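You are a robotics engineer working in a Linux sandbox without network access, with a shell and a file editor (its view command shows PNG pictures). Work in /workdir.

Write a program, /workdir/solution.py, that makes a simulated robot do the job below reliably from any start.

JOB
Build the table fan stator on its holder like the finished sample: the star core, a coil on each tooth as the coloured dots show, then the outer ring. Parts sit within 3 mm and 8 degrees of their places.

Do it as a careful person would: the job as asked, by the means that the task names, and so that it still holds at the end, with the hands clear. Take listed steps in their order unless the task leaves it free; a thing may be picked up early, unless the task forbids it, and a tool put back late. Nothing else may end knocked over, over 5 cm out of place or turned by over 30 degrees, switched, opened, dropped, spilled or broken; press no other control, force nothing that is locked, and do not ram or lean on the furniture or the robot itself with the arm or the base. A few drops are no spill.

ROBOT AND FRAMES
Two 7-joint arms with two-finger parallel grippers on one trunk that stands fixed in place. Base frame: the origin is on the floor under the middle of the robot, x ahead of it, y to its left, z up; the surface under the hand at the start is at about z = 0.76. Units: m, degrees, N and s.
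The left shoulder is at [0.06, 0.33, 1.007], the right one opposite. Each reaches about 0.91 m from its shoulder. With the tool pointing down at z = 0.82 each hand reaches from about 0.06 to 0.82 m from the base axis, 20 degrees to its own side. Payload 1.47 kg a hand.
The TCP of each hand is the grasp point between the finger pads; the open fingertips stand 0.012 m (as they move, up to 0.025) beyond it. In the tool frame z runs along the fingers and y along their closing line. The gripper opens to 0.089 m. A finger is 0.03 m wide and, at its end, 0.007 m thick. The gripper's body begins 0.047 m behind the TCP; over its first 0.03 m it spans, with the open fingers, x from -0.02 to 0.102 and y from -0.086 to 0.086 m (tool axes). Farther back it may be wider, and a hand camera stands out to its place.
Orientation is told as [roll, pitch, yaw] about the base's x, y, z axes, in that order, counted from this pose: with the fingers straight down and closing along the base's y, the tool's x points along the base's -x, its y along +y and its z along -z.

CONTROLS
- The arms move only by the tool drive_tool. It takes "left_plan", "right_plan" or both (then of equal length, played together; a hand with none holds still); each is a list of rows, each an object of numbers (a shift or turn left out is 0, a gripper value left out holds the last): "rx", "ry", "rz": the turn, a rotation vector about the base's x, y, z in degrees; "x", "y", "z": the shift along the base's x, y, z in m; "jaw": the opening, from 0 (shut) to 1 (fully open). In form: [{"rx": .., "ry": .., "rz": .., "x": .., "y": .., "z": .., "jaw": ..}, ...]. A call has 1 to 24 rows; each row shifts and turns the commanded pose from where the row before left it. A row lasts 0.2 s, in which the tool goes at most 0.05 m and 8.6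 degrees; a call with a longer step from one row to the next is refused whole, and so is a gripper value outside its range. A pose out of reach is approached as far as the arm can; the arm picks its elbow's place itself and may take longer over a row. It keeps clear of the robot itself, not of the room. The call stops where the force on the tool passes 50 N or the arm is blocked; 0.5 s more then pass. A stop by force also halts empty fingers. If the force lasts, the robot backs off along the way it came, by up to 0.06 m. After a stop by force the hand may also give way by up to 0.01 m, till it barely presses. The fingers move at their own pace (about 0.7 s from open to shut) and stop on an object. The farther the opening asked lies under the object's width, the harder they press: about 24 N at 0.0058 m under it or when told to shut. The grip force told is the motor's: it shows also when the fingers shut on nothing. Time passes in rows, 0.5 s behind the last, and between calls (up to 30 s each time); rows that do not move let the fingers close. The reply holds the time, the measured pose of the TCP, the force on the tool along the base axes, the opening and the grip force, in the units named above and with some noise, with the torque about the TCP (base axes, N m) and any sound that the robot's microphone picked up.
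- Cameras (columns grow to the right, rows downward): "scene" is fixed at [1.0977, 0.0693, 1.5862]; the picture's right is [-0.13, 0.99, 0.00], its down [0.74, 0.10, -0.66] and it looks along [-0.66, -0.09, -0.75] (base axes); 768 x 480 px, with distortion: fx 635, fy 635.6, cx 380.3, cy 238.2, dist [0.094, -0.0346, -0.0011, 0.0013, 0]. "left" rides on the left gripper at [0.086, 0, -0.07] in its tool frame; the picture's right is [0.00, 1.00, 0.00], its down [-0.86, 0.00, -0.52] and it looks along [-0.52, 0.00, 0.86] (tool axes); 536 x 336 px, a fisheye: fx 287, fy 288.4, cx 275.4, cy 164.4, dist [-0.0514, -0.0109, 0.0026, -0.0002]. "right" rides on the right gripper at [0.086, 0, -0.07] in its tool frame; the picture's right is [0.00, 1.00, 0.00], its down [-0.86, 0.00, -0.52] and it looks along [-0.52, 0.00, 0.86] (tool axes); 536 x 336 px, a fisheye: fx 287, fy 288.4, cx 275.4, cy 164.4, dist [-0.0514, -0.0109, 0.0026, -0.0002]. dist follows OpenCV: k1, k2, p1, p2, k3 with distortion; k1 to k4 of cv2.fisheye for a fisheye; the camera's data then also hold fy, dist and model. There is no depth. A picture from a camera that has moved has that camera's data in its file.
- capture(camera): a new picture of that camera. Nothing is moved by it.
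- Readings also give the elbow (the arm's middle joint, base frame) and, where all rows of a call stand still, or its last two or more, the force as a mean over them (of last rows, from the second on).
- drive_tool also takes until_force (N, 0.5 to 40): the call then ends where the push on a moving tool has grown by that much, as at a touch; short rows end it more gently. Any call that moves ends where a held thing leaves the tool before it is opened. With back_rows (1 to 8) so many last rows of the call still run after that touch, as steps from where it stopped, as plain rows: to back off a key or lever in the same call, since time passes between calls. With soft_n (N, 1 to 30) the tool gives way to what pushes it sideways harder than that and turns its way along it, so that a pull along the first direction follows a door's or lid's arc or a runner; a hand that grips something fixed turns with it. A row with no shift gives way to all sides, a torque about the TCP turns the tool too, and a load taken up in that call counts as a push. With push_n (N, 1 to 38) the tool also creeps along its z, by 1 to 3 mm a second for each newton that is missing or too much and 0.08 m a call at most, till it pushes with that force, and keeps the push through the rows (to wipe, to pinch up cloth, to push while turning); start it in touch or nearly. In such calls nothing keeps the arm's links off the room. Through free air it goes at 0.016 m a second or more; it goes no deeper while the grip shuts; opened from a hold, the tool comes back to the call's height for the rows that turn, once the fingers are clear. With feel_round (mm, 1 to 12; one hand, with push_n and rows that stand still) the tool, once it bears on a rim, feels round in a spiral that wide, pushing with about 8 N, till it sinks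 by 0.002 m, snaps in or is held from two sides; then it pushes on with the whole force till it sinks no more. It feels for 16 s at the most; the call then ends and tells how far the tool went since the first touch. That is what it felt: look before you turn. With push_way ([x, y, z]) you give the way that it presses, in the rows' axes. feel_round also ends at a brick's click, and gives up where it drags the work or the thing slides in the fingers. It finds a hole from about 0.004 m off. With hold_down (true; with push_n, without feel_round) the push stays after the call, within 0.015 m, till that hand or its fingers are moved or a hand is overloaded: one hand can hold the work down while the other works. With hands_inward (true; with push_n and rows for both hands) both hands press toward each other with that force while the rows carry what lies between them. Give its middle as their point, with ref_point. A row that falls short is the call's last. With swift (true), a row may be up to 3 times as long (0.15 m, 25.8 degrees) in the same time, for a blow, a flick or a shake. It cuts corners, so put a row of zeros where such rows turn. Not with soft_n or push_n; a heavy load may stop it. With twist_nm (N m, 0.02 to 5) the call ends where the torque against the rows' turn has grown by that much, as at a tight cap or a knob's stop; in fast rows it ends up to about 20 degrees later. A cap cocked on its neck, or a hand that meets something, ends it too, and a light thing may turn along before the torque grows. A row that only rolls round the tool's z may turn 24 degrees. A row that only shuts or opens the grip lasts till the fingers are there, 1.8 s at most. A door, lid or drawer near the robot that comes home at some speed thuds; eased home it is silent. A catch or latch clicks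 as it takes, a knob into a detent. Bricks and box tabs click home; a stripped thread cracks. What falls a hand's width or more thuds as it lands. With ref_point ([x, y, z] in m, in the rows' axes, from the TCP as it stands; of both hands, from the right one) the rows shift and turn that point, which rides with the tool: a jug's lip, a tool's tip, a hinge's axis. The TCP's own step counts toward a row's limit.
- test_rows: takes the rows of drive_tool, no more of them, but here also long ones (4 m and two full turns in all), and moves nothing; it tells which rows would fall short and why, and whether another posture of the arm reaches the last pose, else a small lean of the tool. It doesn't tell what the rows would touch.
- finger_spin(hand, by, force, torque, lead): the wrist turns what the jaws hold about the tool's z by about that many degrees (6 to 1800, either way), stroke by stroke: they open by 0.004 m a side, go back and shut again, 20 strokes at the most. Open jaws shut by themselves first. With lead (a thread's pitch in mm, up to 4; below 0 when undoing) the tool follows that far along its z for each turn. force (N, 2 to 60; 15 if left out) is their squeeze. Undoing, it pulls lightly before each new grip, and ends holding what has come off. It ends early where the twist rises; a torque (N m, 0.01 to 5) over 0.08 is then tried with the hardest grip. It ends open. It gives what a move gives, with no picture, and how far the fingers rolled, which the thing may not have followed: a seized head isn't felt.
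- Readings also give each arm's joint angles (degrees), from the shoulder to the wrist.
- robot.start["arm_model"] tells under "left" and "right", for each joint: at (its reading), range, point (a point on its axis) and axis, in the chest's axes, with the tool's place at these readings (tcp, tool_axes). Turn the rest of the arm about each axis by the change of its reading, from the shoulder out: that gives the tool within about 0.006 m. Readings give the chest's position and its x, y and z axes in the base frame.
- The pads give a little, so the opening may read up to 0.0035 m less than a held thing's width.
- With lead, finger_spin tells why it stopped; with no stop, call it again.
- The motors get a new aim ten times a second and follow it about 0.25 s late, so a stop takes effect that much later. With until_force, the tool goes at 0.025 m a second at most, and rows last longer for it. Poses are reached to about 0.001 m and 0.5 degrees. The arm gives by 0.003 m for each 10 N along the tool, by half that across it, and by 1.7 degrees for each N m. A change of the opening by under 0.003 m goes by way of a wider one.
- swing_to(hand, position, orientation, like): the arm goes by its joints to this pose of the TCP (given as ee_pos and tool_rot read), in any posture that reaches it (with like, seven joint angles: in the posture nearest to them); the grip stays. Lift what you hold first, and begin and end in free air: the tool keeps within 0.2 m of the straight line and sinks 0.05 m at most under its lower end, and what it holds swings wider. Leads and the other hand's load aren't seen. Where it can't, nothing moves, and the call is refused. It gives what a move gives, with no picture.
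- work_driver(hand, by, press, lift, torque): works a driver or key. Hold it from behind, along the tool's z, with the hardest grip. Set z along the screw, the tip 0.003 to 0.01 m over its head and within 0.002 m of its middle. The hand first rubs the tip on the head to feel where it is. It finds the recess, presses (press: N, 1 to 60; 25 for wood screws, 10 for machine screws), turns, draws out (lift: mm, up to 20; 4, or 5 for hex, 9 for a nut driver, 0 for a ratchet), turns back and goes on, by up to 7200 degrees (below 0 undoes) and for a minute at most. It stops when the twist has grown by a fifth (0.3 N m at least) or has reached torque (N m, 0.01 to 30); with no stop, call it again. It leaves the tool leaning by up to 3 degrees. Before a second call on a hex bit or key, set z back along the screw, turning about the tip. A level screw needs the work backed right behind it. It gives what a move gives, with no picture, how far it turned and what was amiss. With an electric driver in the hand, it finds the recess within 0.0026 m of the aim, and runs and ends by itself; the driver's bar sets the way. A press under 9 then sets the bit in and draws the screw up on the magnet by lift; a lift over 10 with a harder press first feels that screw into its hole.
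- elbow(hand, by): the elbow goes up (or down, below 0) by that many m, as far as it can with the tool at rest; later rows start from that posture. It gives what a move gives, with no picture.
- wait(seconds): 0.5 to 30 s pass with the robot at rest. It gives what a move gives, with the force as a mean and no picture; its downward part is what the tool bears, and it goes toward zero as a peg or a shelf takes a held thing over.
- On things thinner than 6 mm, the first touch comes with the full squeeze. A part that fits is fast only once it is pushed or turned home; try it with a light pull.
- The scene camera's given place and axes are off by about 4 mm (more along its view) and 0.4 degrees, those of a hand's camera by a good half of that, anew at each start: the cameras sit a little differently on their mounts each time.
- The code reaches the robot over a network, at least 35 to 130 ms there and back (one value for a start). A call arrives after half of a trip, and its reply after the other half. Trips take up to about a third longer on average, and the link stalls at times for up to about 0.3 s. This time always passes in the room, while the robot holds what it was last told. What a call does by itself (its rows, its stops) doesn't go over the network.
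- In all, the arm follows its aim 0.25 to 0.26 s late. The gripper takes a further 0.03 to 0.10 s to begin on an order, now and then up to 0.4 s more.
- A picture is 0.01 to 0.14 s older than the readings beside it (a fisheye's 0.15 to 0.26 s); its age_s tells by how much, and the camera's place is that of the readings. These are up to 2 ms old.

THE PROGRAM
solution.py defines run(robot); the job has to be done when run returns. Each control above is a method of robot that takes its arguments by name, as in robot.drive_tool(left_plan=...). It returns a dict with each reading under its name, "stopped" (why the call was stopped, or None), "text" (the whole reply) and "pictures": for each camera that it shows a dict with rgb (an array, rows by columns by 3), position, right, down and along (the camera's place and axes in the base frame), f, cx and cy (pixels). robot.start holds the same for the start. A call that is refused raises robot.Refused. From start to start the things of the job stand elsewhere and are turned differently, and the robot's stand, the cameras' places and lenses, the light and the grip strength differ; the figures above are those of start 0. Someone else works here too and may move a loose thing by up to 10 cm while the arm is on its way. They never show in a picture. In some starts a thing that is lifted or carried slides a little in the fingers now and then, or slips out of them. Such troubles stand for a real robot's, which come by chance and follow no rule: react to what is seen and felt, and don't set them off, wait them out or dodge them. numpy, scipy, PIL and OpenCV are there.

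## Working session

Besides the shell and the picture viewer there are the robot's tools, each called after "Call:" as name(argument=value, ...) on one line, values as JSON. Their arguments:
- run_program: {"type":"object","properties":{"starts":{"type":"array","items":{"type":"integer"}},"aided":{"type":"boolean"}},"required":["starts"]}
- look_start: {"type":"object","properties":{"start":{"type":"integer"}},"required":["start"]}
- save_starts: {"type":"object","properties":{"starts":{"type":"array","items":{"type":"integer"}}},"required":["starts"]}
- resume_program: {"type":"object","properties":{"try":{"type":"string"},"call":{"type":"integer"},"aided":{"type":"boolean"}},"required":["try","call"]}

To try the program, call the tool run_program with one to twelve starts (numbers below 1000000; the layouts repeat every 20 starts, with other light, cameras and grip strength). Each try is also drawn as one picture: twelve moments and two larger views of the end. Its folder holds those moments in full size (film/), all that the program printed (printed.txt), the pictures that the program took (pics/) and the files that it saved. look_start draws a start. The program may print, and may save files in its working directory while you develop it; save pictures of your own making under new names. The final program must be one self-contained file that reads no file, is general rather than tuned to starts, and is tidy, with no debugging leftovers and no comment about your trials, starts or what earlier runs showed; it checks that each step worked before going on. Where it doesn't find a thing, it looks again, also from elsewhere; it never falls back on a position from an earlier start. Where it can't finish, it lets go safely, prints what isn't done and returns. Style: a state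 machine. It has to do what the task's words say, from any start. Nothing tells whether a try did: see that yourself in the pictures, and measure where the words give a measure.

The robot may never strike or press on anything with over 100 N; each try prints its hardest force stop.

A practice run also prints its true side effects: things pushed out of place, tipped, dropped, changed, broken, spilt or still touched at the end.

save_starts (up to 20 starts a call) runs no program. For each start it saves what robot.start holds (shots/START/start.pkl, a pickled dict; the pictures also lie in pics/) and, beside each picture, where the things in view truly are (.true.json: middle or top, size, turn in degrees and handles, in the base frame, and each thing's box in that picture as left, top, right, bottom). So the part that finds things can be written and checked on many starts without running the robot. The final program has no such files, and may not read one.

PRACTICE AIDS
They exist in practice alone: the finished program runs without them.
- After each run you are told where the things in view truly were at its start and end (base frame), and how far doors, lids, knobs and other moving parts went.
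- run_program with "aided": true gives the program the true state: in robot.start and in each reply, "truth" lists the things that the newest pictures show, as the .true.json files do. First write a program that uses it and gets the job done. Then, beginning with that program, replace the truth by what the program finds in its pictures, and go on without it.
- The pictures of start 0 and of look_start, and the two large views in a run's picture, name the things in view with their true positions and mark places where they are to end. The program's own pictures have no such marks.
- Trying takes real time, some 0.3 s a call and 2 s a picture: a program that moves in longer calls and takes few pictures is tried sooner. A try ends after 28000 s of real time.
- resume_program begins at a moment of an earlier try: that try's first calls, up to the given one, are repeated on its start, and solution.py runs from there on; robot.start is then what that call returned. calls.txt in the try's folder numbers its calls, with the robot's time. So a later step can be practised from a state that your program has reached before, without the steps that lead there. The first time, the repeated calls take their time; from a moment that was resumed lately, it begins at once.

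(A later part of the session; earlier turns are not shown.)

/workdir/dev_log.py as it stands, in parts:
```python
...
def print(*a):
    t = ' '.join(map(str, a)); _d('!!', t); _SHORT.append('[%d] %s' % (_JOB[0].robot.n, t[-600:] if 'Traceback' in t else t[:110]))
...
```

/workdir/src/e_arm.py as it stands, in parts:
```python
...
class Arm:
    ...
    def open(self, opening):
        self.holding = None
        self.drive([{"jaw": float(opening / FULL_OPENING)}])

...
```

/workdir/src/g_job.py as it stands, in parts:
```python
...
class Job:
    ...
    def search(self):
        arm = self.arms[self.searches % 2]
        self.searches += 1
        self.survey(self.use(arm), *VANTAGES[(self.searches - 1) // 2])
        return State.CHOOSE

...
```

```bash
cd /workdir && cut -c1-230 runs/013_start6/dev.txt | head -120
```

```text
-- ready_arms call 0 t=0 
-- find_holder call 3 t=9 
-- calibrate call 3 t=9 
   holder [0.5898 0.1004 0.77  ] 0.2 sample None can [ 0.7398 -0.1516  0.805 ] 
      blue/S [ 97.5 -64.4  16.3] yaw 57 tilt 0 <err [-0.7 -0.   0.3] yaw -11, true tilt 0> 
      yellow/S [  17.2 -265.2   16.3] yaw -195 tilt 0 <err [-0.   0.2  0.3] yaw 0, true tilt 0> 
      yellow/S [-108.1  -69.1   16.3] yaw 55 tilt 0 <err [-0.3  0.3  0.3] yaw 5, true tilt 0> 
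      yellow/S [-114.6   -9.5   16.3] yaw -239 tilt 0 <err [-1.8 -1.1  0.3] yaw 2, true tilt 0> 
      yellow/S [ -78.8 -228.7   16.3] yaw -267 tilt 0 <err [-1.  -0.3  0.3] yaw -0, true tilt 0> 
      core/S [ 29.7 155.8  10. ] yaw 3 tilt 0 <err [-1.5  0.2  0. ] yaw 0, true tilt 0> 
      ring/S [  14.  -160.4   10. ] yaw 2 tilt 0 <err [-0.3 -0.   0. ] yaw -1, true tilt 0>
-- calibrate call 21 t=43 
   holder [0.5899 0.1004 0.77  ] 0.1 sample [0.6249 0.4244 0.803 ] can [ 0.7398 -0.1516  0.805 ] 
      yellow/S [  17.1 -265.2   16.3] yaw -195 tilt 0 <err [-0.   0.2  0.3] yaw 0, true tilt 0> 
      yellow/S [-108.2  -69.1   16.3] yaw 55 tilt 0 <err [-0.3  0.3  0.3] yaw 5, true tilt 0> 
      yellow/S [ -78.9 -228.7   16.3] yaw -267 tilt 0 <err [-1.  -0.3  0.3] yaw -0, true tilt 0> 
      ring/S [  13.8 -160.4   10. ] yaw 2 tilt 0 <err [-0.3 -0.   0. ] yaw -1, true tilt 0> 
      blue/S [102.4 -67.   16.3] yaw 62 tilt 0 <err [ 4.3 -2.6  0.3] yaw -6, true tilt 0> 
      blue/S [-101.9  309.8   16.3] yaw -257 tilt 0 <err [-0.  -1.8  0.3] yaw -2, true tilt 0> 
      blue/S [-77.1 134.4  16.3] yaw 51 tilt 0 <err [ 0.8 -0.2  0.3] yaw -1, true tilt 0> 
      blue/S [-121.5  162.2   16.3] yaw 79 tilt 0 <err [ 0.4 -0.5  0.3] yaw -1, true tilt 0> 
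      yellow/S [-112.6   -9.5   16.3] yaw -239 tilt 0 <err [ 0.3 -1.2  0.3] yaw 2, true tilt 0> 
      core/S [ 31.9 155.2  10. ] yaw 3 tilt 0 <err [ 0.8 -0.4  0. ] yaw 0, true tilt 0>
-- move call 40 t=81 left core/S [ 31.9 155.2  10. ] yaw 3 tilt 0 <err [ 0.8 -0.4  0. ] yaw 0, true tilt 0> tooth None cost 0.5 grasp [  0. -34. -22.] gyaw 0 pick tilt 0 cpu 0.1
   find_again core/S [ 31.  155.5  10. ] yaw 3 tilt 0 <err [-0.1 -0.1  0. ] yaw 0, true tilt 0>
   find_again core/S [ 31.  155.4  10. ] yaw 3 tilt 0 <err [-0.1 -0.2  0. ] yaw 0, true tilt 0>
   route feet 27 27 33 45 45 45 45 54 54
      [53 drive_tool 104.0s carry] stopped in row 8 (left hand): the held thing left the tool; the commanded pose is now the measured one ['stopped in row 8 (left hand): the held thing left the tool; the commanded pose is now the 
!! carry: the part slipped out of the fingers
-- recover call 53 t=104 
-- examine call 55 t=106 core/G [ 3.6 24.  58.8] yaw -135 tilt 0 <err [ -27.5 -131.6   48.8] yaw -3, true tilt 0>
   examine_outline core/S [ 25.  120.2  15.2] yaw 3 tilt 6 <err [-0.1 -0.5  0.2] yaw 0, true tilt 6> share 0.77
-- move call 67 t=125 left core/E [ 25.  120.2  15.2] yaw 3 tilt 6 <err [-0.1 -0.5  0.2] yaw 0, true tilt 6> tooth None cost 0.4 grasp [  0.  34. -22.] gyaw 0 pick tilt 6 cpu 0.1
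   find_again core/E [ 25.  120.2  15.2] yaw 3 tilt 6 <err [-0.1 -0.5  0.2] yaw 0, true tilt 6>
   find_again core/E [ 25.  120.2  15.2] yaw 3 tilt 6 <err [-0.1 -0.5  0.2] yaw 0, true tilt 6>
   route feet 20 32 38 39 40 44 53 54
-- lower_on call 78 t=140 
   fit_outline [-0.4  0.6 -0. ] rot [-0.2 -0.  -0.1] share 0.76 w 0.0343 core/S [-0.2  0.1 64. ] yaw 45 tilt 0 <err [-0.3 -0.5 -0. ] yaw -0, true tilt 0>
-- examine call 88 t=150 core/G [ 0.3  0.1 31.6] yaw 45 tilt 0 <err [  0.2  -0.5 -32.4] yaw 0, true tilt 0>
   examine_outline core/S [ 0.6 -0.4 26.6] yaw -0 tilt 0 <err [ 0.5 -0.   0.6] yaw -0, true tilt 0> share 0.78
-- move call 101 t=169 left yellow/S [-108.2  -69.1   16.3] yaw 55 tilt 0 <err [-0.3  0.3  0.3] yaw 5, true tilt 0> tooth 5 cost 0.2 grasp [-11.   0. -29.] gyaw 0 pick tilt 0 cpu 0.7
   find_again yellow/S [-107.1  -69.2   16.3] yaw 51 tilt 0 <err [0.8 0.1 0.3] yaw 1, true tilt 0>
   find_again yellow/S [-107.1  -69.3   16.3] yaw 50 tilt 0 <err [0.8 0.  0.3] yaw 0, true tilt 0>
   route feet 15 21 21 54 54
   fit_coil land_coil [-0.5 -0.   0.3] rot [ 0.   0.9 -0. ] share 0.74 across 0.2 w 0.0228 yellow/S [-45.1 -45.3  69.7] yaw -135 tilt 0 <err [-0.2  0.1 -0.3] yaw -0, true tilt 0>
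   fit_coil push_coil [0.  0.5 0. ] rot [0. 0. 0.] share 0.78 
-- move call 123 t=199 left yellow/S [-112.4   -8.4   16.3] yaw -242 tilt 0 <err [0.5 0.  0.3] yaw -1, true tilt 0> tooth 3 cost 0.3 grasp [-11.   0. -29.] gyaw 0 pick tilt 0 cpu 0.7
   find_again yellow/S [-113.1   -8.6   16.3] yaw -241 tilt 0 <err [-0.2 -0.2  0.3] yaw -0, true tilt 0>
   find_again yellow/S [-113.3   -8.3   16.3] yaw -242 tilt 0 <err [-0.4  0.1  0.3] yaw -1, true tilt 0>
   route feet 21 21 21 45 54 54
   fit_coil land_coil [ 0.2 -0.  -0.8] rot [ 0.  -0.6  0. ] share 0.75 across 0.3 w 0.0230 yellow/S [-44.8  45.1  69.8] yaw -225 tilt 0 <err [-0.9  0.5 -0.2] yaw -1, true tilt 0>
      [140 drive_tool 224.1s push_coil] stopped in row 12 (left hand): the force on the tool changed by as much as was asked; the commanded pose now lies on the row's line, as far along as the tool got [] [-0.1, 0.5, 0.2]
   fit_coil push_coil [-0.3  0.7  0. ] rot [0.  0.  0.8] share 0.69 
-- move call 144 t=228 left blue/S [-78.  134.1  16.3] yaw 52 tilt 0 <err [-0.1 -0.5  0.3] yaw -0, true tilt 0> tooth 4 cost 0.5 grasp [-11.   0. -29.] gyaw 0 pick tilt 0 cpu 0.4
   find_again blue/S [-77.2 134.5  16.3] yaw 52 tilt 0 <err [ 0.7 -0.1  0.3] yaw 0, true tilt 0>
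   find_again blue/S [-77.  134.4  16.3] yaw 52 tilt 0 <err [ 0.9 -0.3  0.3] yaw -0, true tilt 0>
   route feet 15 15 15 21 21 45 54 54
   fit_coil land_coil [ 0.4  0.  -0.2] rot [ 0.  -0.2  0. ] share 0.76 across 0.2 w 0.0228 blue/S [-63.1   0.1  70.2] yaw -180 tilt 0 <err [0.8 0.5 0.2] yaw 0, true tilt 0>
   fit_coil push_coil [-0.2  0.8  0. ] rot [0.  0.  0.3] share 0.70 
-- move call 167 t=258 left blue/S [-101.9  309.8   16.3] yaw -257 tilt 0 <err [-0.  -1.8  0.3] yaw -2, true tilt 0> tooth 2 cost 0.8 grasp [-11.   0. -29.] gyaw 0 pick tilt 0 cpu 0.3
   find_again blue/S [-101.8  311.    16.3] yaw -255 tilt 0 <err [ 0.1 -0.6  0.3] yaw -0, true tilt 0>
   find_again blue/S [-101.7  310.8   16.3] yaw -255 tilt 0 <err [ 0.2 -0.8  0.3] yaw 0, true tilt 0>
   route feet 15 15 15 15 15 15 15 15 15 15 15 15 21 54 54
   fit_coil land_coil [ 1.2 -0.  -1.1] rot [-0. -0.  0.] share 0.67 across 0.3 w 0.0224 blue/S [ 0.  62.8 70. ] yaw 90 tilt 0 <err [-0.1 -0.9 -0. ] yaw -0, true tilt 1>
   fit_coil push_coil [-0.3  0.7  0. ] rot [0.  0.  0.7] share 0.52 
-- move call 189 t=288 left blue/S [-121.5  162.6   16.3] yaw 80 tilt 0 <err [ 0.4 -0.   0.3] yaw -0, true tilt 0> tooth 6 cost 0.9 grasp [-11.   0. -29.] gyaw 0 pick tilt 0 cpu 0.1
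   find_again blue/S [-121.9  163.    16.3] yaw 80 tilt 0 <err [0.  0.3 0.3] yaw -0, true tilt 0>
   find_again blue/S [-121.5  163.    16.3] yaw 80 tilt 0 <err [0.4 0.3 0.3] yaw 0, true tilt 0>
   route feet 15 15 15 15 15 15 21 21 21 21 21 21 51 51 54 54
   fit_coil land_coil [-1.2 -0.   0.6] rot [-0.   0.4  0. ] share 0.76 across 0.6 w 0.0227 blue/S [ -0.2 -63.1  70. ] yaw -90 tilt 0 <err [-0.3 -0.7 -0. ] yaw -0, true tilt 0>
   fit_coil push_coil [-0.2 -0.3  0. ] rot [0.  0.  0.1] share 0.72 
-- move call 210 t=320 left yellow/S [ -78.9 -228.7   16.3] yaw -267 tilt 0 <err [-1.  -0.3  0.3] yaw -0, true tilt 0> tooth 1 cost 1.1 grasp [-11.   0. -29.] gyaw 0 pick tilt 0 cpu 0.1
   find_again yellow/S [ -78.4 -228.3   16.3] yaw -267 tilt 0 <err [-0.5  0.1  0.3] yaw -0, true tilt 0>
   find_again yellow/S [ -78.9 -228.6   16.3] yaw -266 tilt 0 <err [-1.  -0.2  0.3] yaw 1, true tilt 0>
   route feet 15 27 33 33 33 33 33 33 33 33 33 33 33 33 33 33 33 33 54 54
   fit_coil land_coil [-0.6  0.  -2. ] rot [-0. -3. -0.] share 0.70 across 1.7 w 0.0229 yellow/S [44.3 44.5 69.7] yaw 45 tilt 0 <err [ 0.2 -0.1  3.7] yaw 0, true tilt 2>
   measure_grip SLID
      [229 drive_tool 350.4s land_coil] stopped in row 7 (left hand): the force on the tool changed by as much as was asked; the commanded pose now lies on the row's line, as far along as the tool got [] [0.1, -0.2, -0.3]
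-- examine call 231 t=353 yellow/G [51.  50.1 27.9] yaw 45 tilt 0 <err [  6.9   5.5 -38.1] yaw 0, true tilt 2>
   examine_coil yellow/S [51.4 50.4 26.3] yaw 45 tilt 2 <err [ 0.3 -0.2  0.3] yaw -0, true tilt 0> share 0.35
-- move call 244 t=370 left yellow/E [51.4 50.4 26.3] yaw 45 tilt 2 <err [ 0.3 -0.2  0.3] yaw -0, true tilt 0> tooth 1 cost 0.0 grasp [-11.   0. -29.] gyaw 0 pick tilt 2 cpu 0.1
   find_again yellow/E [51.4 50.4 26.3] yaw 45 tilt 2 <err [ 0.3 -0.2  0.3] yaw -0, true tilt 0>
   find_again yellow/E [51.4 50.4 26.3] yaw 45 tilt 2 <err [ 0.3 -0.2  0.3] yaw -0, true tilt 0>
   route feet 53 54
   fit_coil land_coil [ 0.7 -0.  -0.4] rot [-0.  -0.7 -0. ] share 0.61 across 0.3 w 0.0229 yellow/S [44.2 45.1 70.2] yaw 45 tilt 0 <err [0.1 0.5 0.2] yaw -0, true tilt 2>
   fit_coil push_coil [0.8 0.8 0. ] rot [0.  0.  1.4] share 0.72 
-- move call 266 t=402 left blue/S [102.4 -67.   16.3] yaw 62 tilt 0 <err [ 4.3 -2.6  0.3] yaw -6, true tilt 0> tooth 0 cost 3.9 grasp [-11.   0. -29.] gyaw -180 pick tilt 0 cpu 0.1
   find_again blue/S [ 98.7 -64.8  16.3] yaw 68 tilt 0 <err [ 0.6 -0.4  0.3] yaw 0, true tilt 0>
   find_again blue/S [ 98.4 -64.8  16.3] yaw 69 tilt 0 <err [ 0.3 -0.4  0.3] yaw 1, true tilt 0>
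   route feet 15 15 15 21 21 21 21 21 21 27 27 27 45 54 54
   fit_coil land_coil [-0.5  0.   0.5] rot [ 0.   0.8 -0. ] share 0.76 across 0.1 w 0.0228 blue/S [63.6 -0.1 71. ] yaw -0 tilt 0 <err [0.5 0.3 0. ] yaw -0, true tilt 0>
      [286 drive_tool 429.1s push_coil] stopped in row 7 (left hand): the force on the tool changed by as much as was asked; the commanded pose now lies on the row's line, as far along as the tool got [] [1.8, -1.2, -1.6]
   fit_coil push_coil [ 7.9 -1.8  0. ] rot [0.  0.  4.4] share 0.23 
!! push coil: the blue coil is not home on its tooth
-- recover call 290 t=433 
-- examine call 291 t=434 blue/G [57.7 -0.2 27.1] yaw -0 tilt 1 <err [-1.4  0.2  1.1] yaw -0, true tilt 0>
   examine_coil blue/S [59.5 -1.3 25.9] yaw -180 tilt 2 <err [ 0.4 -0.9 -0.1] yaw -0, true tilt 0> share 0.20
-- move call 303 t=454 right yellow/S [  16.6 -265.6   16.3] yaw -196 tilt 0 <err [-0.5 -0.3  0.3] yaw -1, true tilt 0> tooth None cost 0.6 grasp [  0.   0. -25.] gyaw -180 pick tilt 22 cpu 0.7
   find_again yellow/S [  17.4 -265.4   16.3] yaw -194 tilt 0 <err [ 0.3 -0.   0.3] yaw 1, true tilt 0>
-- move call 308 t=466 right yellow/S [  17.4 -265.4   16.3] yaw -194 tilt 0 <err [ 0.3 -0.   0.3] yaw 1, true tilt 0> tooth None cost 2.7 grasp [  3.   0. -27.] gyaw -90 pick tilt 58 cpu 0.6
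   find_again yellow/S [  16.8 -267.1   16.3] yaw -196 tilt 0 <err [-0.3 -1.7  0.3] yaw -1, true tilt 0>
   find_again yellow/S [  16.7 -266.7   16.3] yaw -195 tilt 0 <err [-0.4 -1.3  0.3] yaw 0, true tilt 0>
   route feet 15 15 15 15 15
-- stand_coil call 321 t=485 
      [323 drive_tool 488.0s stand_coil] stopped in row 8 (right hand): the force on the tool changed by as much as was asked; the commanded pose now lies on the row's line, as far along as the tool got [] [-0.4, -0.1, 0.4]
-- examine call 325 t=490 yellow/G [ -50.1 -250.3   16.4] yaw -180 tilt 0 <err [-67.2  15.    0.4] yaw 15, true tilt 0>
   examine_coil yellow/S [ -49.9 -248.5   16.4] yaw -0 tilt 1 <err [-0.  -0.1  0.4] yaw -0, true tilt 0> share 0.35
-- move call 338 t=510 left yellow/E [ -49.9 -248.5   16.4] yaw -0 tilt 1 <err [-0.  -0.1  0.4] yaw -0, true tilt 0> tooth 7 cost 3.4 grasp [-11.   0. -29.] gyaw -180 pick tilt 1 cpu 0.1
   find_again yellow/E [ -49.9 -248.5   16.4] yaw -0 tilt 1 <err [-0.  -0.1  0.4] yaw -0, true tilt 0>
   find_again yellow/E [ -49.9 -248.5   16.4] yaw -0 tilt 1 <err [-0.  -0.1  0.4] yaw -0, true tilt 0>
   route feet 15 15 33 33 33 33 33 33 33 33 33 33 33 33 33 33 54 54
   fit_coil land_coil [-1.5  0.  -1.7] rot [-0.  -4.6 -0. ] share 0.70 across 2.2 w 0.0230 yellow/S [ 44.1 -45.3  70. ] yaw -45 tilt 0 <err [ 1.  -0.9  6. ] yaw -0, true tilt 3>
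   measure_grip SLID
      [358 drive_tool 546.2s land_coil] stopped in row 5 (left hand): the force on the tool changed by as much as was asked; the commanded pose now lies on the row's line, as far along as the tool got [] [-0.1, 0.0, 0.6]
-- examine call 360 t=548 yellow/G [ 50.3 -50.6  31.8] yaw -45 tilt 0 <err [  7.2  -6.2 -32.2] yaw 0, true tilt 3>
   examine_coil yellow/S [ 48.  -48.8  26.5] yaw -225 tilt 0 <err [-0.1 -0.4  0.5] yaw -0, true tilt 0> share 0.49
-- move call 373 t=569 right yellow/E [ 48.  -48.8  26.5] yaw -225 tilt 0 <err [-0.1 -0.4  0.5] yaw -0, true tilt 0> tooth 7 cost 1.8 grasp [-11.   0. -29.] gyaw 0 pick tilt 0 cpu 0.1
   find_again yellow/E [ 48.  -48.8  26.5] yaw -225 tilt 0 <err [-0.1 -0.4  0.5] yaw -0, true tilt 0>
   find_again yellow/E [ 48.  -48.8  26.5] yaw -225 tilt 0 <err [-0.1 -0.4  0.5] yaw -0, true tilt 0>
   route feet 54 54
```

```bash
cd /workdir && cat > ds.sh <<'E'
#!/bin/bash
# ds.sh RUN [fromcall] [tocall]: the dev text, shortened
python3 - "$@" <<'P'
import sys,re
a=int(sys.argv[2]) if len(sys.argv)>2 else 0; b=int(sys.argv[3]) if len(sys.argv)>3 else 9999; c=0
for l in open(f'/workdir/runs/{sys.argv[1]}/dev.txt'):
    m=re.search(r'call (\d+)',l) or re.match(r'\s+\[(\d+) ',l)
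    if m: c=int(m.group(1))
    if not a<=c<=b or re.match(r'   (find_again \w+/|route)',l) or re.match(r'      \w+/[SEG]',l): continue
    l=l.replace("the force on the tool changed by as much as was asked; the commanded pose now lies on the row's line, as far along as the tool got","FORCE").replace("the commanded pose is now the measured one","").replace('true tilt','tt')
    print(re.sub(r' +',' ',l.rstrip())[:190])
P
E
chmod +x ds.sh; ./ds.sh 013_start6 373 400; echo; ./ds.sh 013_start7 | grep -v "push_coil \[" ; 
```

```text
-- move call 373 t=569 right yellow/E [ 48. -48.8 26.5] yaw -225 tilt 0 <err [-0.1 -0.4 0.5] yaw -0, tt 0> tooth 7 cost 1.8 grasp [-11. 0. -29.] gyaw 0 pick tilt 0 cpu 0.1
 fit_coil land_coil [ 0.1 -0. 0.1] rot [0. 0.1 0. ] share 0.79 across 0.1 w 0.0227 yellow/S [ 45.2 -45.3 70.7] yaw -45 tilt 0 <err [0.1 0.1 0.7] yaw -0, tt 0>
 fit_coil push_coil [ 0.2 -0.4 0. ] rot [0. 0. 0.5] share 0.81
-- move call 399 t=608 left blue/E [59.5 -1.3 25.9] yaw -180 tilt 2 <err [-0.6 -2.9 -0.1] yaw 1, tt 0> tooth None cost 5.5 grasp [ 0. 0. -29.] gyaw 0 pick tilt 0 cpu 0.6
 [400 drive_tool 611.2s approach] None ['right hand out of reach, approached as far as the arm can: row 6 (row 6: the arm is stretched; short by 0.02 m and 0.0 degrees)'] [0.3, 0.1, 0.5]
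!! approach: the right arm fell short
-- recover call 400 t=611

-- ready_arms call 0 t=0
-- find_holder call 2 t=6
-- calibrate call 2 t=6
 holder [ 0.4899 -0.0497 0.77 ] 0.13 sample None can [ 0.6439 -0.3017 0.805 ]
-- calibrate call 20 t=38
 holder [ 0.4899 -0.0497 0.77 ] 0.15 sample [0.5219 0.2743 0.803 ] can [ 0.6439 -0.3017 0.805 ]
-- move call 39 t=75 left core/S [-61.2 158.4 10. ] yaw 38 tilt 0 <err [-0.2 -0.3 0. ] yaw 0, tt 0> tooth None cost 0.6 grasp [ 0. -34. -22.] gyaw 0 pick tilt 0 cpu 0.2
-- lower_on call 53 t=98
 fit_outline [-0.2 0. 0.7] rot [-0.1 -0.3 0.4] share 0.80 w 0.0345 core/S [ 0.6 -0.5 63.9] yaw -180 tilt 0 <err [ 0.5 -0.2 0.9] yaw 0, tt 0>
-- examine call 64 t=109 core/G [-0.2 -0. 29.7] yaw -180 tilt 0 <err [ -0.3 0.3 -33.3] yaw -0, tt 0>
 examine_outline core/S [-0.2 -0.6 26.7] yaw 0 tilt 0 <err [-0.3 -0.3 0.7] yaw 0, tt 0> share 0.84
-- move call 77 t=128 left blue/S [ 33.4 165.9 16.3] yaw 88 tilt 0 <err [ 1.3 -0.8 0.3] yaw -0, tt 0> tooth 2 cost 0.4 grasp [-11. 0. -29.] gyaw 0 pick tilt 0 cpu 0.8
 fit_coil land_coil [ 0.1 0. -0.8] rot [ 0. -0.7 0. ] share 0.57 across 0.4 w 0.0228 blue/S [-1.3 63.6 70.1] yaw -270 tilt 0 <err [-0.3 0.9 0.1] yaw 0, tt 0>
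 [92 drive_tool 151.4s land_coil] stopped in row 11 (left hand): FORCE [] [-0.6, 0.7, 0.8]
!! land coil: the coil touched something before it was down on the plate
-- recover call 92 t=151
-- examine call 95 t=155 blue/G [-1. 63.6 28.8] yaw -270 tilt 0 <err [ -0. 0.9 -41.2] yaw 0, tt 0>
 examine_coil blue/S [-0.8 63.7 26.5] yaw -270 tilt 2 <err [0.2 0.1 0.5] yaw 0, tt 0> share 0.26
-- move call 107 t=173 left blue/E [-0.8 63.7 26.5] yaw -270 tilt 2 <err [0.2 0.1 0.5] yaw 0, tt 0> tooth 2 cost 0.0 grasp [-11. 0. -29.] gyaw 0 pick tilt 2 cpu 1.0
 fit_coil land_coil [ 0.3 0. -0.3] rot [-0. -0.1 0. ] share 0.53 across 0.0 w 0.0227 blue/S [-0.2 63.6 70.6] yaw -270 tilt 0 <err [-0.2 0.9 -0.4] yaw 0, tt 1>
-- move call 130 t=205 left yellow/S [-111.6 -144. 16.3] yaw -236 tilt 0 <err [-0.7 -0.7 0.3] yaw -1, tt 0> tooth 3 cost 0.6 grasp [-11. 0. -29.] gyaw 0 pick tilt 0 cpu 0.8
 fit_coil land_coil [ 1.2 -0. -1.1] rot [ 0. -0.6 0. ] share 0.76 across 0.2 w 0.0229 yellow/S [-45.2 43.4 70.2] yaw -224 tilt 0 <err [-0.2 -0.3 0.2] yaw 0, tt 0>
-- move call 151 t=234 left yellow/S [-100. 62.5 16.3] yaw -6 tilt 0 <err [-0.1 -1.2 0.3] yaw 4, tt 0> tooth 1 cost 0.6 grasp [-11. 0. -29.] gyaw 0 pick tilt 0 cpu 0.4
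 fit_coil land_coil [ 0.5 -0. -1.5] rot [-0. -0.4 0. ] share 0.70 across 0.5 w 0.0227 yellow/S [44.2 45.2 70.7] yaw 45 tilt 0 <err [ 0.1 0.5 -0.3] yaw 1, tt 0>
-- move call 174 t=264 left blue/S [ 79.7 128.7 16.3] yaw 76 tilt 0 <err [-0.3 0. 0.3] yaw 1, tt 0> tooth 0 cost 0.6 grasp [-11. 0. -29.] gyaw 0 pick tilt 0 cpu 0.4
 fit_coil land_coil [ 0.2 -0. -0.8] rot [ 0. -1.1 0. ] share 0.76 across 0.3 w 0.0228 blue/S [64. 0.9 70.4] yaw 1 tilt 0 <err [-0.1 0.3 1.4] yaw 1, tt 0>
-- move call 205 t=300 left blue/S [80.8 87.5 16.3] yaw -184 tilt 0 <err [-0.2 -1.1 0.3] yaw -0, tt 0> tooth 4 cost 0.6 grasp [-11. 0. -29.] gyaw 0 pick tilt 0 cpu 0.2
 fit_coil land_coil [-0.6 -0. -0.1] rot [-0. -1.2 -0. ] share 0.81 across 0.5 w 0.0227 blue/S [-63.2 -1.5 70.3] yaw -180 tilt 0 <err [-0.3 -0.2 0.3] yaw 0, tt 0>
-- move call 226 t=330 right yellow/S [ -85.7 -207. 16.3] yaw 13 tilt 0 <err [ 0.3 -0.6 0.3] yaw -1, tt 0> tooth 5 cost 0.8 grasp [-11. 0. -29.] gyaw 0 pick tilt 0 cpu 0.2
 fit_coil land_coil [-0.2 -0. 0.3] rot [ 0. -0.3 0. ] share 0.76 across 0.0 w 0.0228 yellow/S [-44.9 -45. 70.7] yaw -134 tilt 0 <err [ 0.1 0.3 -0.3] yaw 0, tt 0>
 [244 drive_tool 358.3s land_coil] stopped in row 11 (right hand): FORCE [] [0.0, 0.8, 1.3]
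 [247 drive_tool 363.4s push_coil] stopped in row 13 (right hand): FORCE [] [-0.9, 0.3, 0.4]
-- move call 251 t=367 right blue/S [-98.7 297.4 16.3] yaw -233 tilt 0 <err [-0.7 -1.3 0.3] yaw 3, tt 0> tooth 6 cost 1.4 grasp [-11. 0. -29.] gyaw 0 pick tilt 0 cpu 0.1
 [263 drive_tool 385.4s carry] stopped in row 20 (right hand): the held thing left the tool; ['stopped in row 20 (right hand): the held thing left the tool; '] [0.6, -0.6, 0.2]
!! carry: the part slipped out of the fingers
-- recover call 263 t=385
-- examine call 265 t=388 blue/G [-66.6 -47.8 38.5] yaw -83 tilt 0 <err [-22.6 -49.5 12.5] yaw -82, tt 0>
 examine_coil blue/S [-85.1 25.9 28.7] yaw 1 tilt 24 <err [ 4.9 -8.8 12.7] yaw 77, tt 0> share -0.31
-- search call 277 t=406 ['blue']
 holder [ 0.4899 -0.0497 0.77 ] 0.15 sample [0.5219 0.2743 0.803 ] can [ 0.6439 -0.3017 0.805 ]
-- move call 281 t=417 right blue/S [-89.2 33.1 16.3] yaw 82 tilt 0 <err [ 0.7 -1.6 0.3] yaw -22, tt 0> tooth 6 cost 0.5 grasp [-11. 0. -29.] gyaw 0 pick tilt 0 cpu 0.1
 fit_coil land_coil [-1.7 -0. 0.8] rot [-0. -1.3 0. ] share 0.79 across 0.9 w 0.0229 blue/S [ 1.3 -63.8 69.5] yaw -89 tilt 0 <err [ 0.2 -0.5 1.5] yaw 1, tt 1>
-- move call 310 t=453 right yellow/S [ 26.4 -293.8 16.3] yaw -221 tilt 0 <err [0.4 0.5 0.3] yaw 8, tt 0> tooth None cost 0.5 grasp [ -0. 0. -25.] gyaw 90 pick tilt 22 cpu 0.8
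 find_again None
-- examine call 319 t=468 yellow/G [ 29.4 -290.1 11.3] yaw -226 tilt 90 <err [ 3.4 4.2 -4.7] yaw 3, tt 0>
 examine_coil yellow/S [ 26.4 -294.1 16.1] yaw -49 tilt 1 <err [0.4 0.2 0.1] yaw 0, tt 0> share 0.36
-- move call 331 t=484 right yellow/E [ 26.4 -294.1 16.1] yaw -49 tilt 1 <err [0.4 0.2 0.1] yaw 0, tt 0> tooth None cost 0.5 grasp [ 0. 0. -25.] gyaw -90 pick tilt 22 cpu 0.6
-- stand_coil call 345 t=507
 [347 drive_tool 509.9s stand_coil] stopped in row 8 (right hand): FORCE [] [0.9, 0.2, 0.8]
-- examine call 349 t=512 yellow/G [-100.2 -226. 16.1] yaw -45 tilt 1 <err [-126.3 68.3 0.1] yaw 4, tt 0>
 examine_coil yellow/S [ -99.7 -225.9 15.9] yaw -45 tilt 1 <err [ 0.2 -0.5 -0.1] yaw 0, tt 0> share 0.33
-- move call 362 t=530 right yellow/E [ -99.7 -225.9 15.9] yaw -45 tilt 1 <err [ 0.2 -0.5 -0.1] yaw 0, tt 0> tooth 7 cost 0.7 grasp [-11. 0. -29.] gyaw 0 pick tilt 1 cpu 0.0
 fit_coil land_coil [-0.1 0. 0.1] rot [0. 0.7 0. ] share 0.78 across 0.0 w 0.0229 yellow/S [ 45.4 -44.6 70.9] yaw -45 tilt 0 <err [ 0.4 -0.3 -0.1] yaw 0, tt 1>
-- check_coils call 384 t=556
 fit_coil check_coils [1.8 1.1 0. ] rot [0. 0. 0.7] share 0.51
 fit_coil check_coils [1.2 0.1 0. ] rot [0. 0. 0.4] share 0.52
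 fit_coil check_coils [ 1.3 -0.1 0. ] rot [ 0. 0. -0.4] share 0.32
 fit_coil check_coils [ 1.4 -0.7 0. ] rot [0. 0. 0.5] share 0.39
 fit_coil check_coils [ 1.3 -0.9 0. ] rot [0. 0. 0.2] share 0.30
 fit_coil check_coils [ 0.7 -0.6 0. ] rot [0. 0. 0.6] share 0.68
 fit_coil check_coils [ 0.4 -0.2 0. ] rot [0. 0. 0.7] share 0.63
 fit_coil check_coils [-0.1 0.6 0. ] rot [0. 0. 0.5] share 0.71
-- examine call 397 t=575 blue/G [42.3 0.3 26.2] yaw 0 tilt 0 <err [-1.8 -1.4 0.2] yaw -1, tt 0>
 examine_coil blue/S [44.2 1.1 26.5] yaw 1 tilt 2 <err [ 0.2 -0.6 0.5] yaw 0, tt 0> share 0.26
-- move call 409 t=592 left blue/E [44.2 1.1 26.5] yaw 1 tilt 2 <err [ 0.2 -0.6 0.5] yaw 0, tt 0> tooth 0 cost 2.4 grasp [-11. 0. -29.] gyaw 0 pick tilt 0 cpu 0.0
-- check_coils call 425 t=616
 fit_coil check_coils [0.3 0.5 0. ] rot [0. 0. 0.2] share 0.54
 fit_coil check_coils [1.4 0.4 0. ] rot [0. 0. 1.2] share 0.52
 fit_coil check_coils [ 1.2 -0.1 0. ] rot [ 0. 0. -0.] share 0.33
 fit_coil check_coils [ 1.4 -0.3 0. ] rot [0. 0. 0.4] share 0.42
 fit_coil check_coils [ 1.3 -0.6 0. ] rot [0. 0. 0.4] share 0.47
 fit_coil check_coils [ 0.9 -0.6 0. ] rot [0. 0. 0.4] share 0.71
 fit_coil check_coils [ 0.6 -0.3 0. ] rot [0. 0. 0.2] share 0.66
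 fit_coil check_coils [-0.1 1.1 0. ] rot [0. 0. 0.8] share 0.70
-- move call 438 t=634 left ring/S [ 2.2 -179.6 10. ] yaw 0 tilt 0 <err [ 0.1 -0.3 0. ] yaw -1, tt 0> tooth None cost 1.5 grasp [ 0. 56. -21.] gyaw 0 pick tilt 0 cpu 0.1
 [439 elbow 636.6s approach] None ['left hand out of reach, approached as far as the arm can: row 1'] [0.2, 0.4, 0.7]
 elbow
-- lower_on call 451 t=652
 fit_outline [ 1.9 0. -1.8] rot [-1.5 -0.4 -0.5] share 0.84 w 0.0080 ring/S [-1. -1.2 61.6] yaw -135 tilt 1 <err [-0. 0.1 -0.4] yaw -1, tt 2>
 measure_grip SLID
 fit_outline [ 0.1 -0.1 -0.1] rot [0.1 0.2 0.8] share 0.84 w 0.0080 ring/S [-0.3 0.7 64.2] yaw -134 tilt 0 <err [-0.4 0. 0.2] yaw 0, tt 0>
-- examine call 464 t=664 ring/G [-0.2 -0.6 47.1] yaw -135 tilt 0 <err [ -0.2 -1.3 -16.9] yaw -1, tt 0>
 examine_outline ring/S [ 0.1 0.2 33.4] yaw 1 tilt 6 <err [0.1 0.6 0.4] yaw 0, tt 6> share 0.68
-- press_home call 477 t=682 ring/E [ 0.1 0.2 33.4] yaw 1 tilt 6 <err [0.1 0.6 0.4] yaw 0, tt 6>
-- examine call 481 t=696 ring/G [ 0.1 0.2 33.4] yaw 1 tilt 6 <err [0.1 0.6 0.4] yaw 0, tt 6>
 examine_outline ring/S [ 0. 0.9 27.4] yaw 1 tilt 1 <err [-0. 0.2 1.4] yaw 0, tt 0> share 0.72
 fit_coil examine [0.3 0.9 0. ] rot [0. 0. 0.3] share 0.62
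 fit_coil examine [1.2 0.9 0. ] rot [0. 0. 0.4] share 0.50
 fit_coil examine [1.2 0.2 0. ] rot [ 0. 0. -0.] share 0.36
 fit_coil examine [ 1.4 -0.6 0. ] rot [ 0. 0. -0.2] share 0.46
 fit_coil examine [ 1.3 -0.8 0. ] rot [0. 0. 1.1] share 0.55
 fit_coil examine [ 0.9 -0.8 0. ] rot [0. 0. 0.4] share 0.72
 fit_coil examine [0.5 0. 0. ] rot [0. 0. 0.4] share 0.67
 fit_coil examine [0.2 1.4 0. ] rot [0. 0. 0.9] share 0.72
-- finish call 493 t=715
!! The stator is built.
```

```bash
cd /workdir && ./ds.sh 013_start8 240 400 | cut -c1-160; echo; ./ds.sh 013_start9 | grep -E "land_coil|SLID|!!|examine|outline|push_coil" | cut -c1-160
```

```text
-- move call 241 t=391 right yellow/S [ 10.2 -285.8 16.3] yaw -185 tilt 0 <err [ 1.2 -1.4 0.3] yaw -7, tt 0> tooth None cost 3.5 grasp [ 3. 0. -27.] gyaw -90 pi
-- move call 244 t=396 right yellow/S [ 9.4 -286. 16.3] yaw 0 tilt 0 <err [ 0.4 -1.6 0.3] yaw -2, tt 0> tooth None cost 7.1 grasp [ 0. -0. -25.] gyaw -270 pick 
-- stand_coil call 258 t=415
 [260 drive_tool 418.9s stand_coil] stopped in row 8 (right hand): FORCE [] [-0.2, 0.1, 0.3]
-- examine call 262 t=421 yellow/G [-100.2 -125.1 16.4] yaw 0 tilt 0 <err [-69.2 -94.7 -9.6] yaw -45, tt 0>
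 [267 elbow 427.9s examine] None ['right hand out of reach, approached as far as the arm can: row 1'] [-0.2, -0.5, -0.2]
 elbow
 [271 elbow 434.1s examine] None ['right hand out of reach, approached as far as the arm can: row 1'] [0.0, -0.1, 0.0]
 elbow
 examine_coil yellow/S [-100.4 -127.1 15.5] yaw -181 tilt 2 <err [-0.3 -0.7 -0.5] yaw -1, tt 0> share 0.28
-- move call 277 t=443 left yellow/E [-100.4 -127.1 15.5] yaw -181 tilt 2 <err [-0.3 -0.7 -0.5] yaw -1, tt 0> tooth 1 cost 1.9 grasp [-11. 0. -29.] gyaw 0 pick 
 [280 elbow 452.9s approach] None ['left hand out of reach, approached as far as the arm can: row 1'] [0.1, -0.7, 0.1]
 elbow
 fit_coil land_coil [ 1.9 0. -1.5] rot [-0. 0.8 -0. ] share 0.69 across 0.6 w 0.0233 yellow/S [44.1 45.4 70.7] yaw 45 tilt 0 <err [-0.8 0.8 -0.3] yaw -1, tt 2>
 fit_coil push_coil [-0. 0.8 0. ] rot [0. 0. 1.6] share 0.73
-- check_coils call 302 t=485
 fit_coil check_coils [ 2.8 -0.9 0. ] rot [ 0. 0. -0.8] share 0.53
 fit_coil check_coils [0. 0.6 0. ] rot [0. 0. 0.2] share 0.48
 fit_coil check_coils [2.4 0.8 0. ] rot [ 0. 0. -0.1] share 0.35
 fit_coil check_coils [1.2 0.2 0. ] rot [0. 0. 0.1] share 0.27
 fit_coil check_coils [ 1.1 -0.5 0. ] rot [ 0. 0. -0.6] share 0.27
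 fit_coil check_coils [ 1.9 -0.5 0. ] rot [ 0. 0. -0.2] share 0.70
 fit_coil check_coils [ 1.5 -0.9 0. ] rot [ 0. 0. -0.5] share 0.63
 fit_coil check_coils [0.3 0. 0. ] rot [0. 0. 0.1] share 0.73
-- examine call 316 t=510 blue/G [42.3 0. 26.2] yaw 0 tilt 0 <err [-2.7 0.5 0.2] yaw 0, tt 0>
 examine_coil blue/S [45.2 -0.8 26.1] yaw -0 tilt 0 <err [ 0.2 -0.4 0.1] yaw -0, tt 0> share 0.28
-- examine call 328 t=528 blue/G [-0. 42.3 26.2] yaw -270 tilt 0 <err [ 1. -2.3 0.2] yaw 0, tt 0>
 examine_coil blue/S [-0.9 44.8 26.6] yaw 90 tilt 2 <err [0.1 0.3 0.6] yaw -0, tt 0> share 0.03
-- search call 340 t=546 ['blue']
 holder [ 0.54 -0.0996 0.77 ] 0.14 sample [0.575 0.2244 0.803 ] can [ 0.694 -0.3517 0.805 ]
-- search call 344 t=557 ['blue']
 holder [ 0.54 -0.0996 0.77 ] 0.14 sample [0.575 0.2244 0.803 ] can [ 0.694 -0.3517 0.805 ]
-- examine call 348 t=567 blue/G [ 5.5 39.7 16.3] yaw -263 tilt 0 <err [ 6.5 -4.9 -9.7] yaw 7, tt 0>
 examine_coil blue/S [-1.4 44.8 26.3] yaw 90 tilt 3 <err [-0.4 0.2 0.3] yaw -0, tt 0> share 0.02
-- search call 360 t=585 ['blue']
 holder [ 0.54 -0.0996 0.77 ] 0.14 sample [0.575 0.2244 0.803 ] can [ 0.694 -0.3517 0.805 ]
-- examine call 365 t=598 blue/G [ 1.2 43.5 16.3] yaw -269 tilt 0 <err [ 2.3 -1.1 -9.7] yaw 1, tt 0>
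 examine_coil blue/S [-0.9 44.5 26.4] yaw -91 tilt 2 <err [ 0.1 -0.1 0.4] yaw -1, tt 0> share 0.05
-- search call 377 t=617 ['blue']
 [380 elbow 626.2s search] None ['left hand out of reach, approached as far as the arm can: row 1'] [0.0, 0.9, 0.3]
 elbow
 holder [ 0.54 -0.0996 0.77 ] 0.14 sample [0.575 0.2244 0.803 ] can [ 0.694 -0.3517 0.805 ]
-- examine call 383 t=632 blue/G [ 3.1 58.6 16.3] yaw 88 tilt 0 <err [ 4.1 14. -9.7] yaw -2, tt 0>
 examine_coil blue/S [-0.5 44.6 26.4] yaw 90 tilt 1 <err [0.5 0. 0.4] yaw -0, tt 0> share 0.17
-- move call 395 t=650 right blue/E [45.2 -0.8 26.1] yaw -0 tilt 0 <err [ 0.2 -0.4 0.1] yaw -0, tt 0> tooth 0 cost 2.8 grasp [-11. 0. -29.] gyaw 0 pick tilt 0 c
 [398 elbow 659.7s approach] None ['right hand out of reach, approached as far as the arm can: row 1'] [0.3, 0.2, 0.5]
 elbow
 fit_coil push_coil [-0.2 -0.7 0. ] rot [0. 0. 0.2] share 0.67

 fit_outline [-0.2 -0.3 0.8] rot [-0.3 -0. 0.5] share 0.79 w 0.0342 core/S [ 0.3 -0.2 65. ] yaw -179 tilt 0 <err [0.3 0.1 1. ] yaw -0, tt 0>
-- examine call 58 t=104 core/G [-0.3 -0.4 29.9] yaw -180 tilt 0 <err [ -0.3 -0.1 -34.1] yaw -1, tt 0>
 examine_outline core/S [-0. -0.5 26.5] yaw 0 tilt 0 <err [-0. -0.2 0.5] yaw 0, tt 0> share 0.83
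 fit_coil land_coil [-0.4 0. 0.6] rot [ 0. 0.1 -0. ] share 0.81 across 0.0 w 0.0229 yellow/S [-45.3 -45.5 70.3] yaw -134 tilt 0 <err [-0.3 -0.2 0.3] yaw -0, tt 
 fit_coil push_coil [0.1 0.2 0. ] rot [ 0. 0. -0.7] share 0.80
 fit_coil land_coil [ 0.2 -0. -0.6] rot [-0. -0.6 -0. ] share 0.52 across 0.2 w 0.0228 blue/S [-0.4 62.9 70.1] yaw -270 tilt 0 <err [-0.4 0.2 0.1] yaw 0, tt 0>
 fit_coil push_coil [-0.7 0.1 0. ] rot [0. 0. 0.1] share 0.45
 fit_coil land_coil [ 0.7 0. -0.5] rot [ 0. -0.7 -0. ] share 0.77 across 0.2 w 0.0229 yellow/S [-45.1 44.3 70.6] yaw -225 tilt 0 <err [-0.1 0.6 -0.4] yaw 1, tt 
 fit_coil push_coil [-0.2 0.2 0. ] rot [ 0. 0. -2.4] share 0.67
 fit_coil land_coil [-1.1 0. 1.2] rot [-0. 0.6 -0. ] share 0.80 across 0.2 w 0.0225 blue/S [ 1.1 -63.8 70.2] yaw -90 tilt 0 <err [ 0.1 -0.5 -0.8] yaw 0, tt 0>
 fit_coil push_coil [-0.4 -0.8 0. ] rot [ 0. 0. -1.5] share 0.73
 fit_coil land_coil [-0.4 0. -0.1] rot [-0. -0.5 -0. ] share 0.77 across 0.4 w 0.0227 blue/S [-63.5 -0.5 70.9] yaw -180 tilt 0 <err [-0.5 -0.2 -0.1] yaw -0, tt 
 [182 drive_tool 282.8s push_coil] stopped in row 12 (left hand): FORCE [] [-0.4, -0.6, -0.4]
 fit_coil push_coil [-0.4 0.3 0. ] rot [ 0. 0. -0.2] share 0.72
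 fit_coil land_coil [ 1. -0. -0.5] rot [-0. 0.1 -0. ] share 0.75 across 0.5 w 0.0227 blue/S [63.8 0.7 69.3] yaw 0 tilt 0 <err [-0.2 0. -0.7] yaw -1, tt 0>
 fit_coil push_coil [-0.1 -0.5 0. ] rot [ 0. 0. -0.7] share 0.70
 fit_coil land_coil [ 0.4 -0. -0. ] rot [0. 0.2 0. ] share 0.81 across 0.3 w 0.0228 yellow/S [ 45.5 -44.1 70.2] yaw -45 tilt 0 <err [-0.5 0.2 0.2] yaw 0, tt 0>
 fit_coil push_coil [-0.3 -0.2 0. ] rot [ 0. 0. -0.5] share 0.79
 fit_coil land_coil [ 0.8 0. -1.4] rot [ 0. -0.2 -0. ] share 0.69 across 0.2 w 0.0229 yellow/S [44.6 45.1 70.4] yaw 45 tilt 0 <err [ 0.6 0.4 -0.6] yaw -1, tt 1>
 fit_coil push_coil [0.3 0.2 0. ] rot [0. 0. 0.7] share 0.67
-- examine call 273 t=416 blue/G [ 0.2 -42.3 26.2] yaw -90 tilt 0 <err [1.2 2. 0.2] yaw 0, tt 0>
 examine_coil blue/S [ -0.8 -44.4 26.4] yaw -270 tilt 3 <err [ 0.2 -0.1 0.4] yaw 0, tt 0> share 0.34
 fit_coil push_coil [-0.2 0.7 0. ] rot [0. 0. 0.3] share 0.73
 fit_outline [-0.6 0.4 -2. ] rot [2.3 0.2 0.2] share 0.84 w 0.0079 ring/S [ 0.9 -1.2 61.5] yaw -225 tilt 2 <err [-0.1 -0.9 1.5] yaw 0, tt 2>
 measure_grip SLID
 fit_outline [ 0.1 0. -0.4] rot [-0.4 -0. -0.5] share 0.86 w 0.0079 ring/S [-0. 0.4 63.5] yaw -225 tilt 0 <err [-0. -0.3 0.5] yaw 0, tt 0>
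-- examine call 341 t=518 ring/G [ 0.1 0.8 48.3] yaw -225 tilt 0 <err [ 0.1 0.1 -14.7] yaw 0, tt 0>
 examine_outline ring/S [-0.1 0.3 26.5] yaw 0 tilt 0 <err [-0.1 0.6 0.5] yaw 0, tt 0> share 0.67
 fit_coil examine [0.6 0.7 0. ] rot [0. 0. 0.7] share 0.57
 fit_coil examine [0.9 0.6 0. ] rot [0. 0. 0.2] share 0.41
 fit_coil examine [1.2 0.1 0. ] rot [ 0. 0. -0.8] share 0.35
 fit_coil examine [ 1.2 -0.9 0. ] rot [ 0. 0. -0.1] share 0.35
 fit_coil examine [ 1.2 -0.7 0. ] rot [0. 0. 0.2] share 0.56
 fit_coil examine [ 0.4 -0.8 0. ] rot [0. 0. 0.] share 0.69
 fit_coil examine [ 0.2 -0.2 0. ] rot [ 0. 0. -0.6] share 0.68
 fit_coil examine [ 1.1 -0.2 0. ] rot [ 0. 0. -0.9] share 0.69
!! The stator is built.
```

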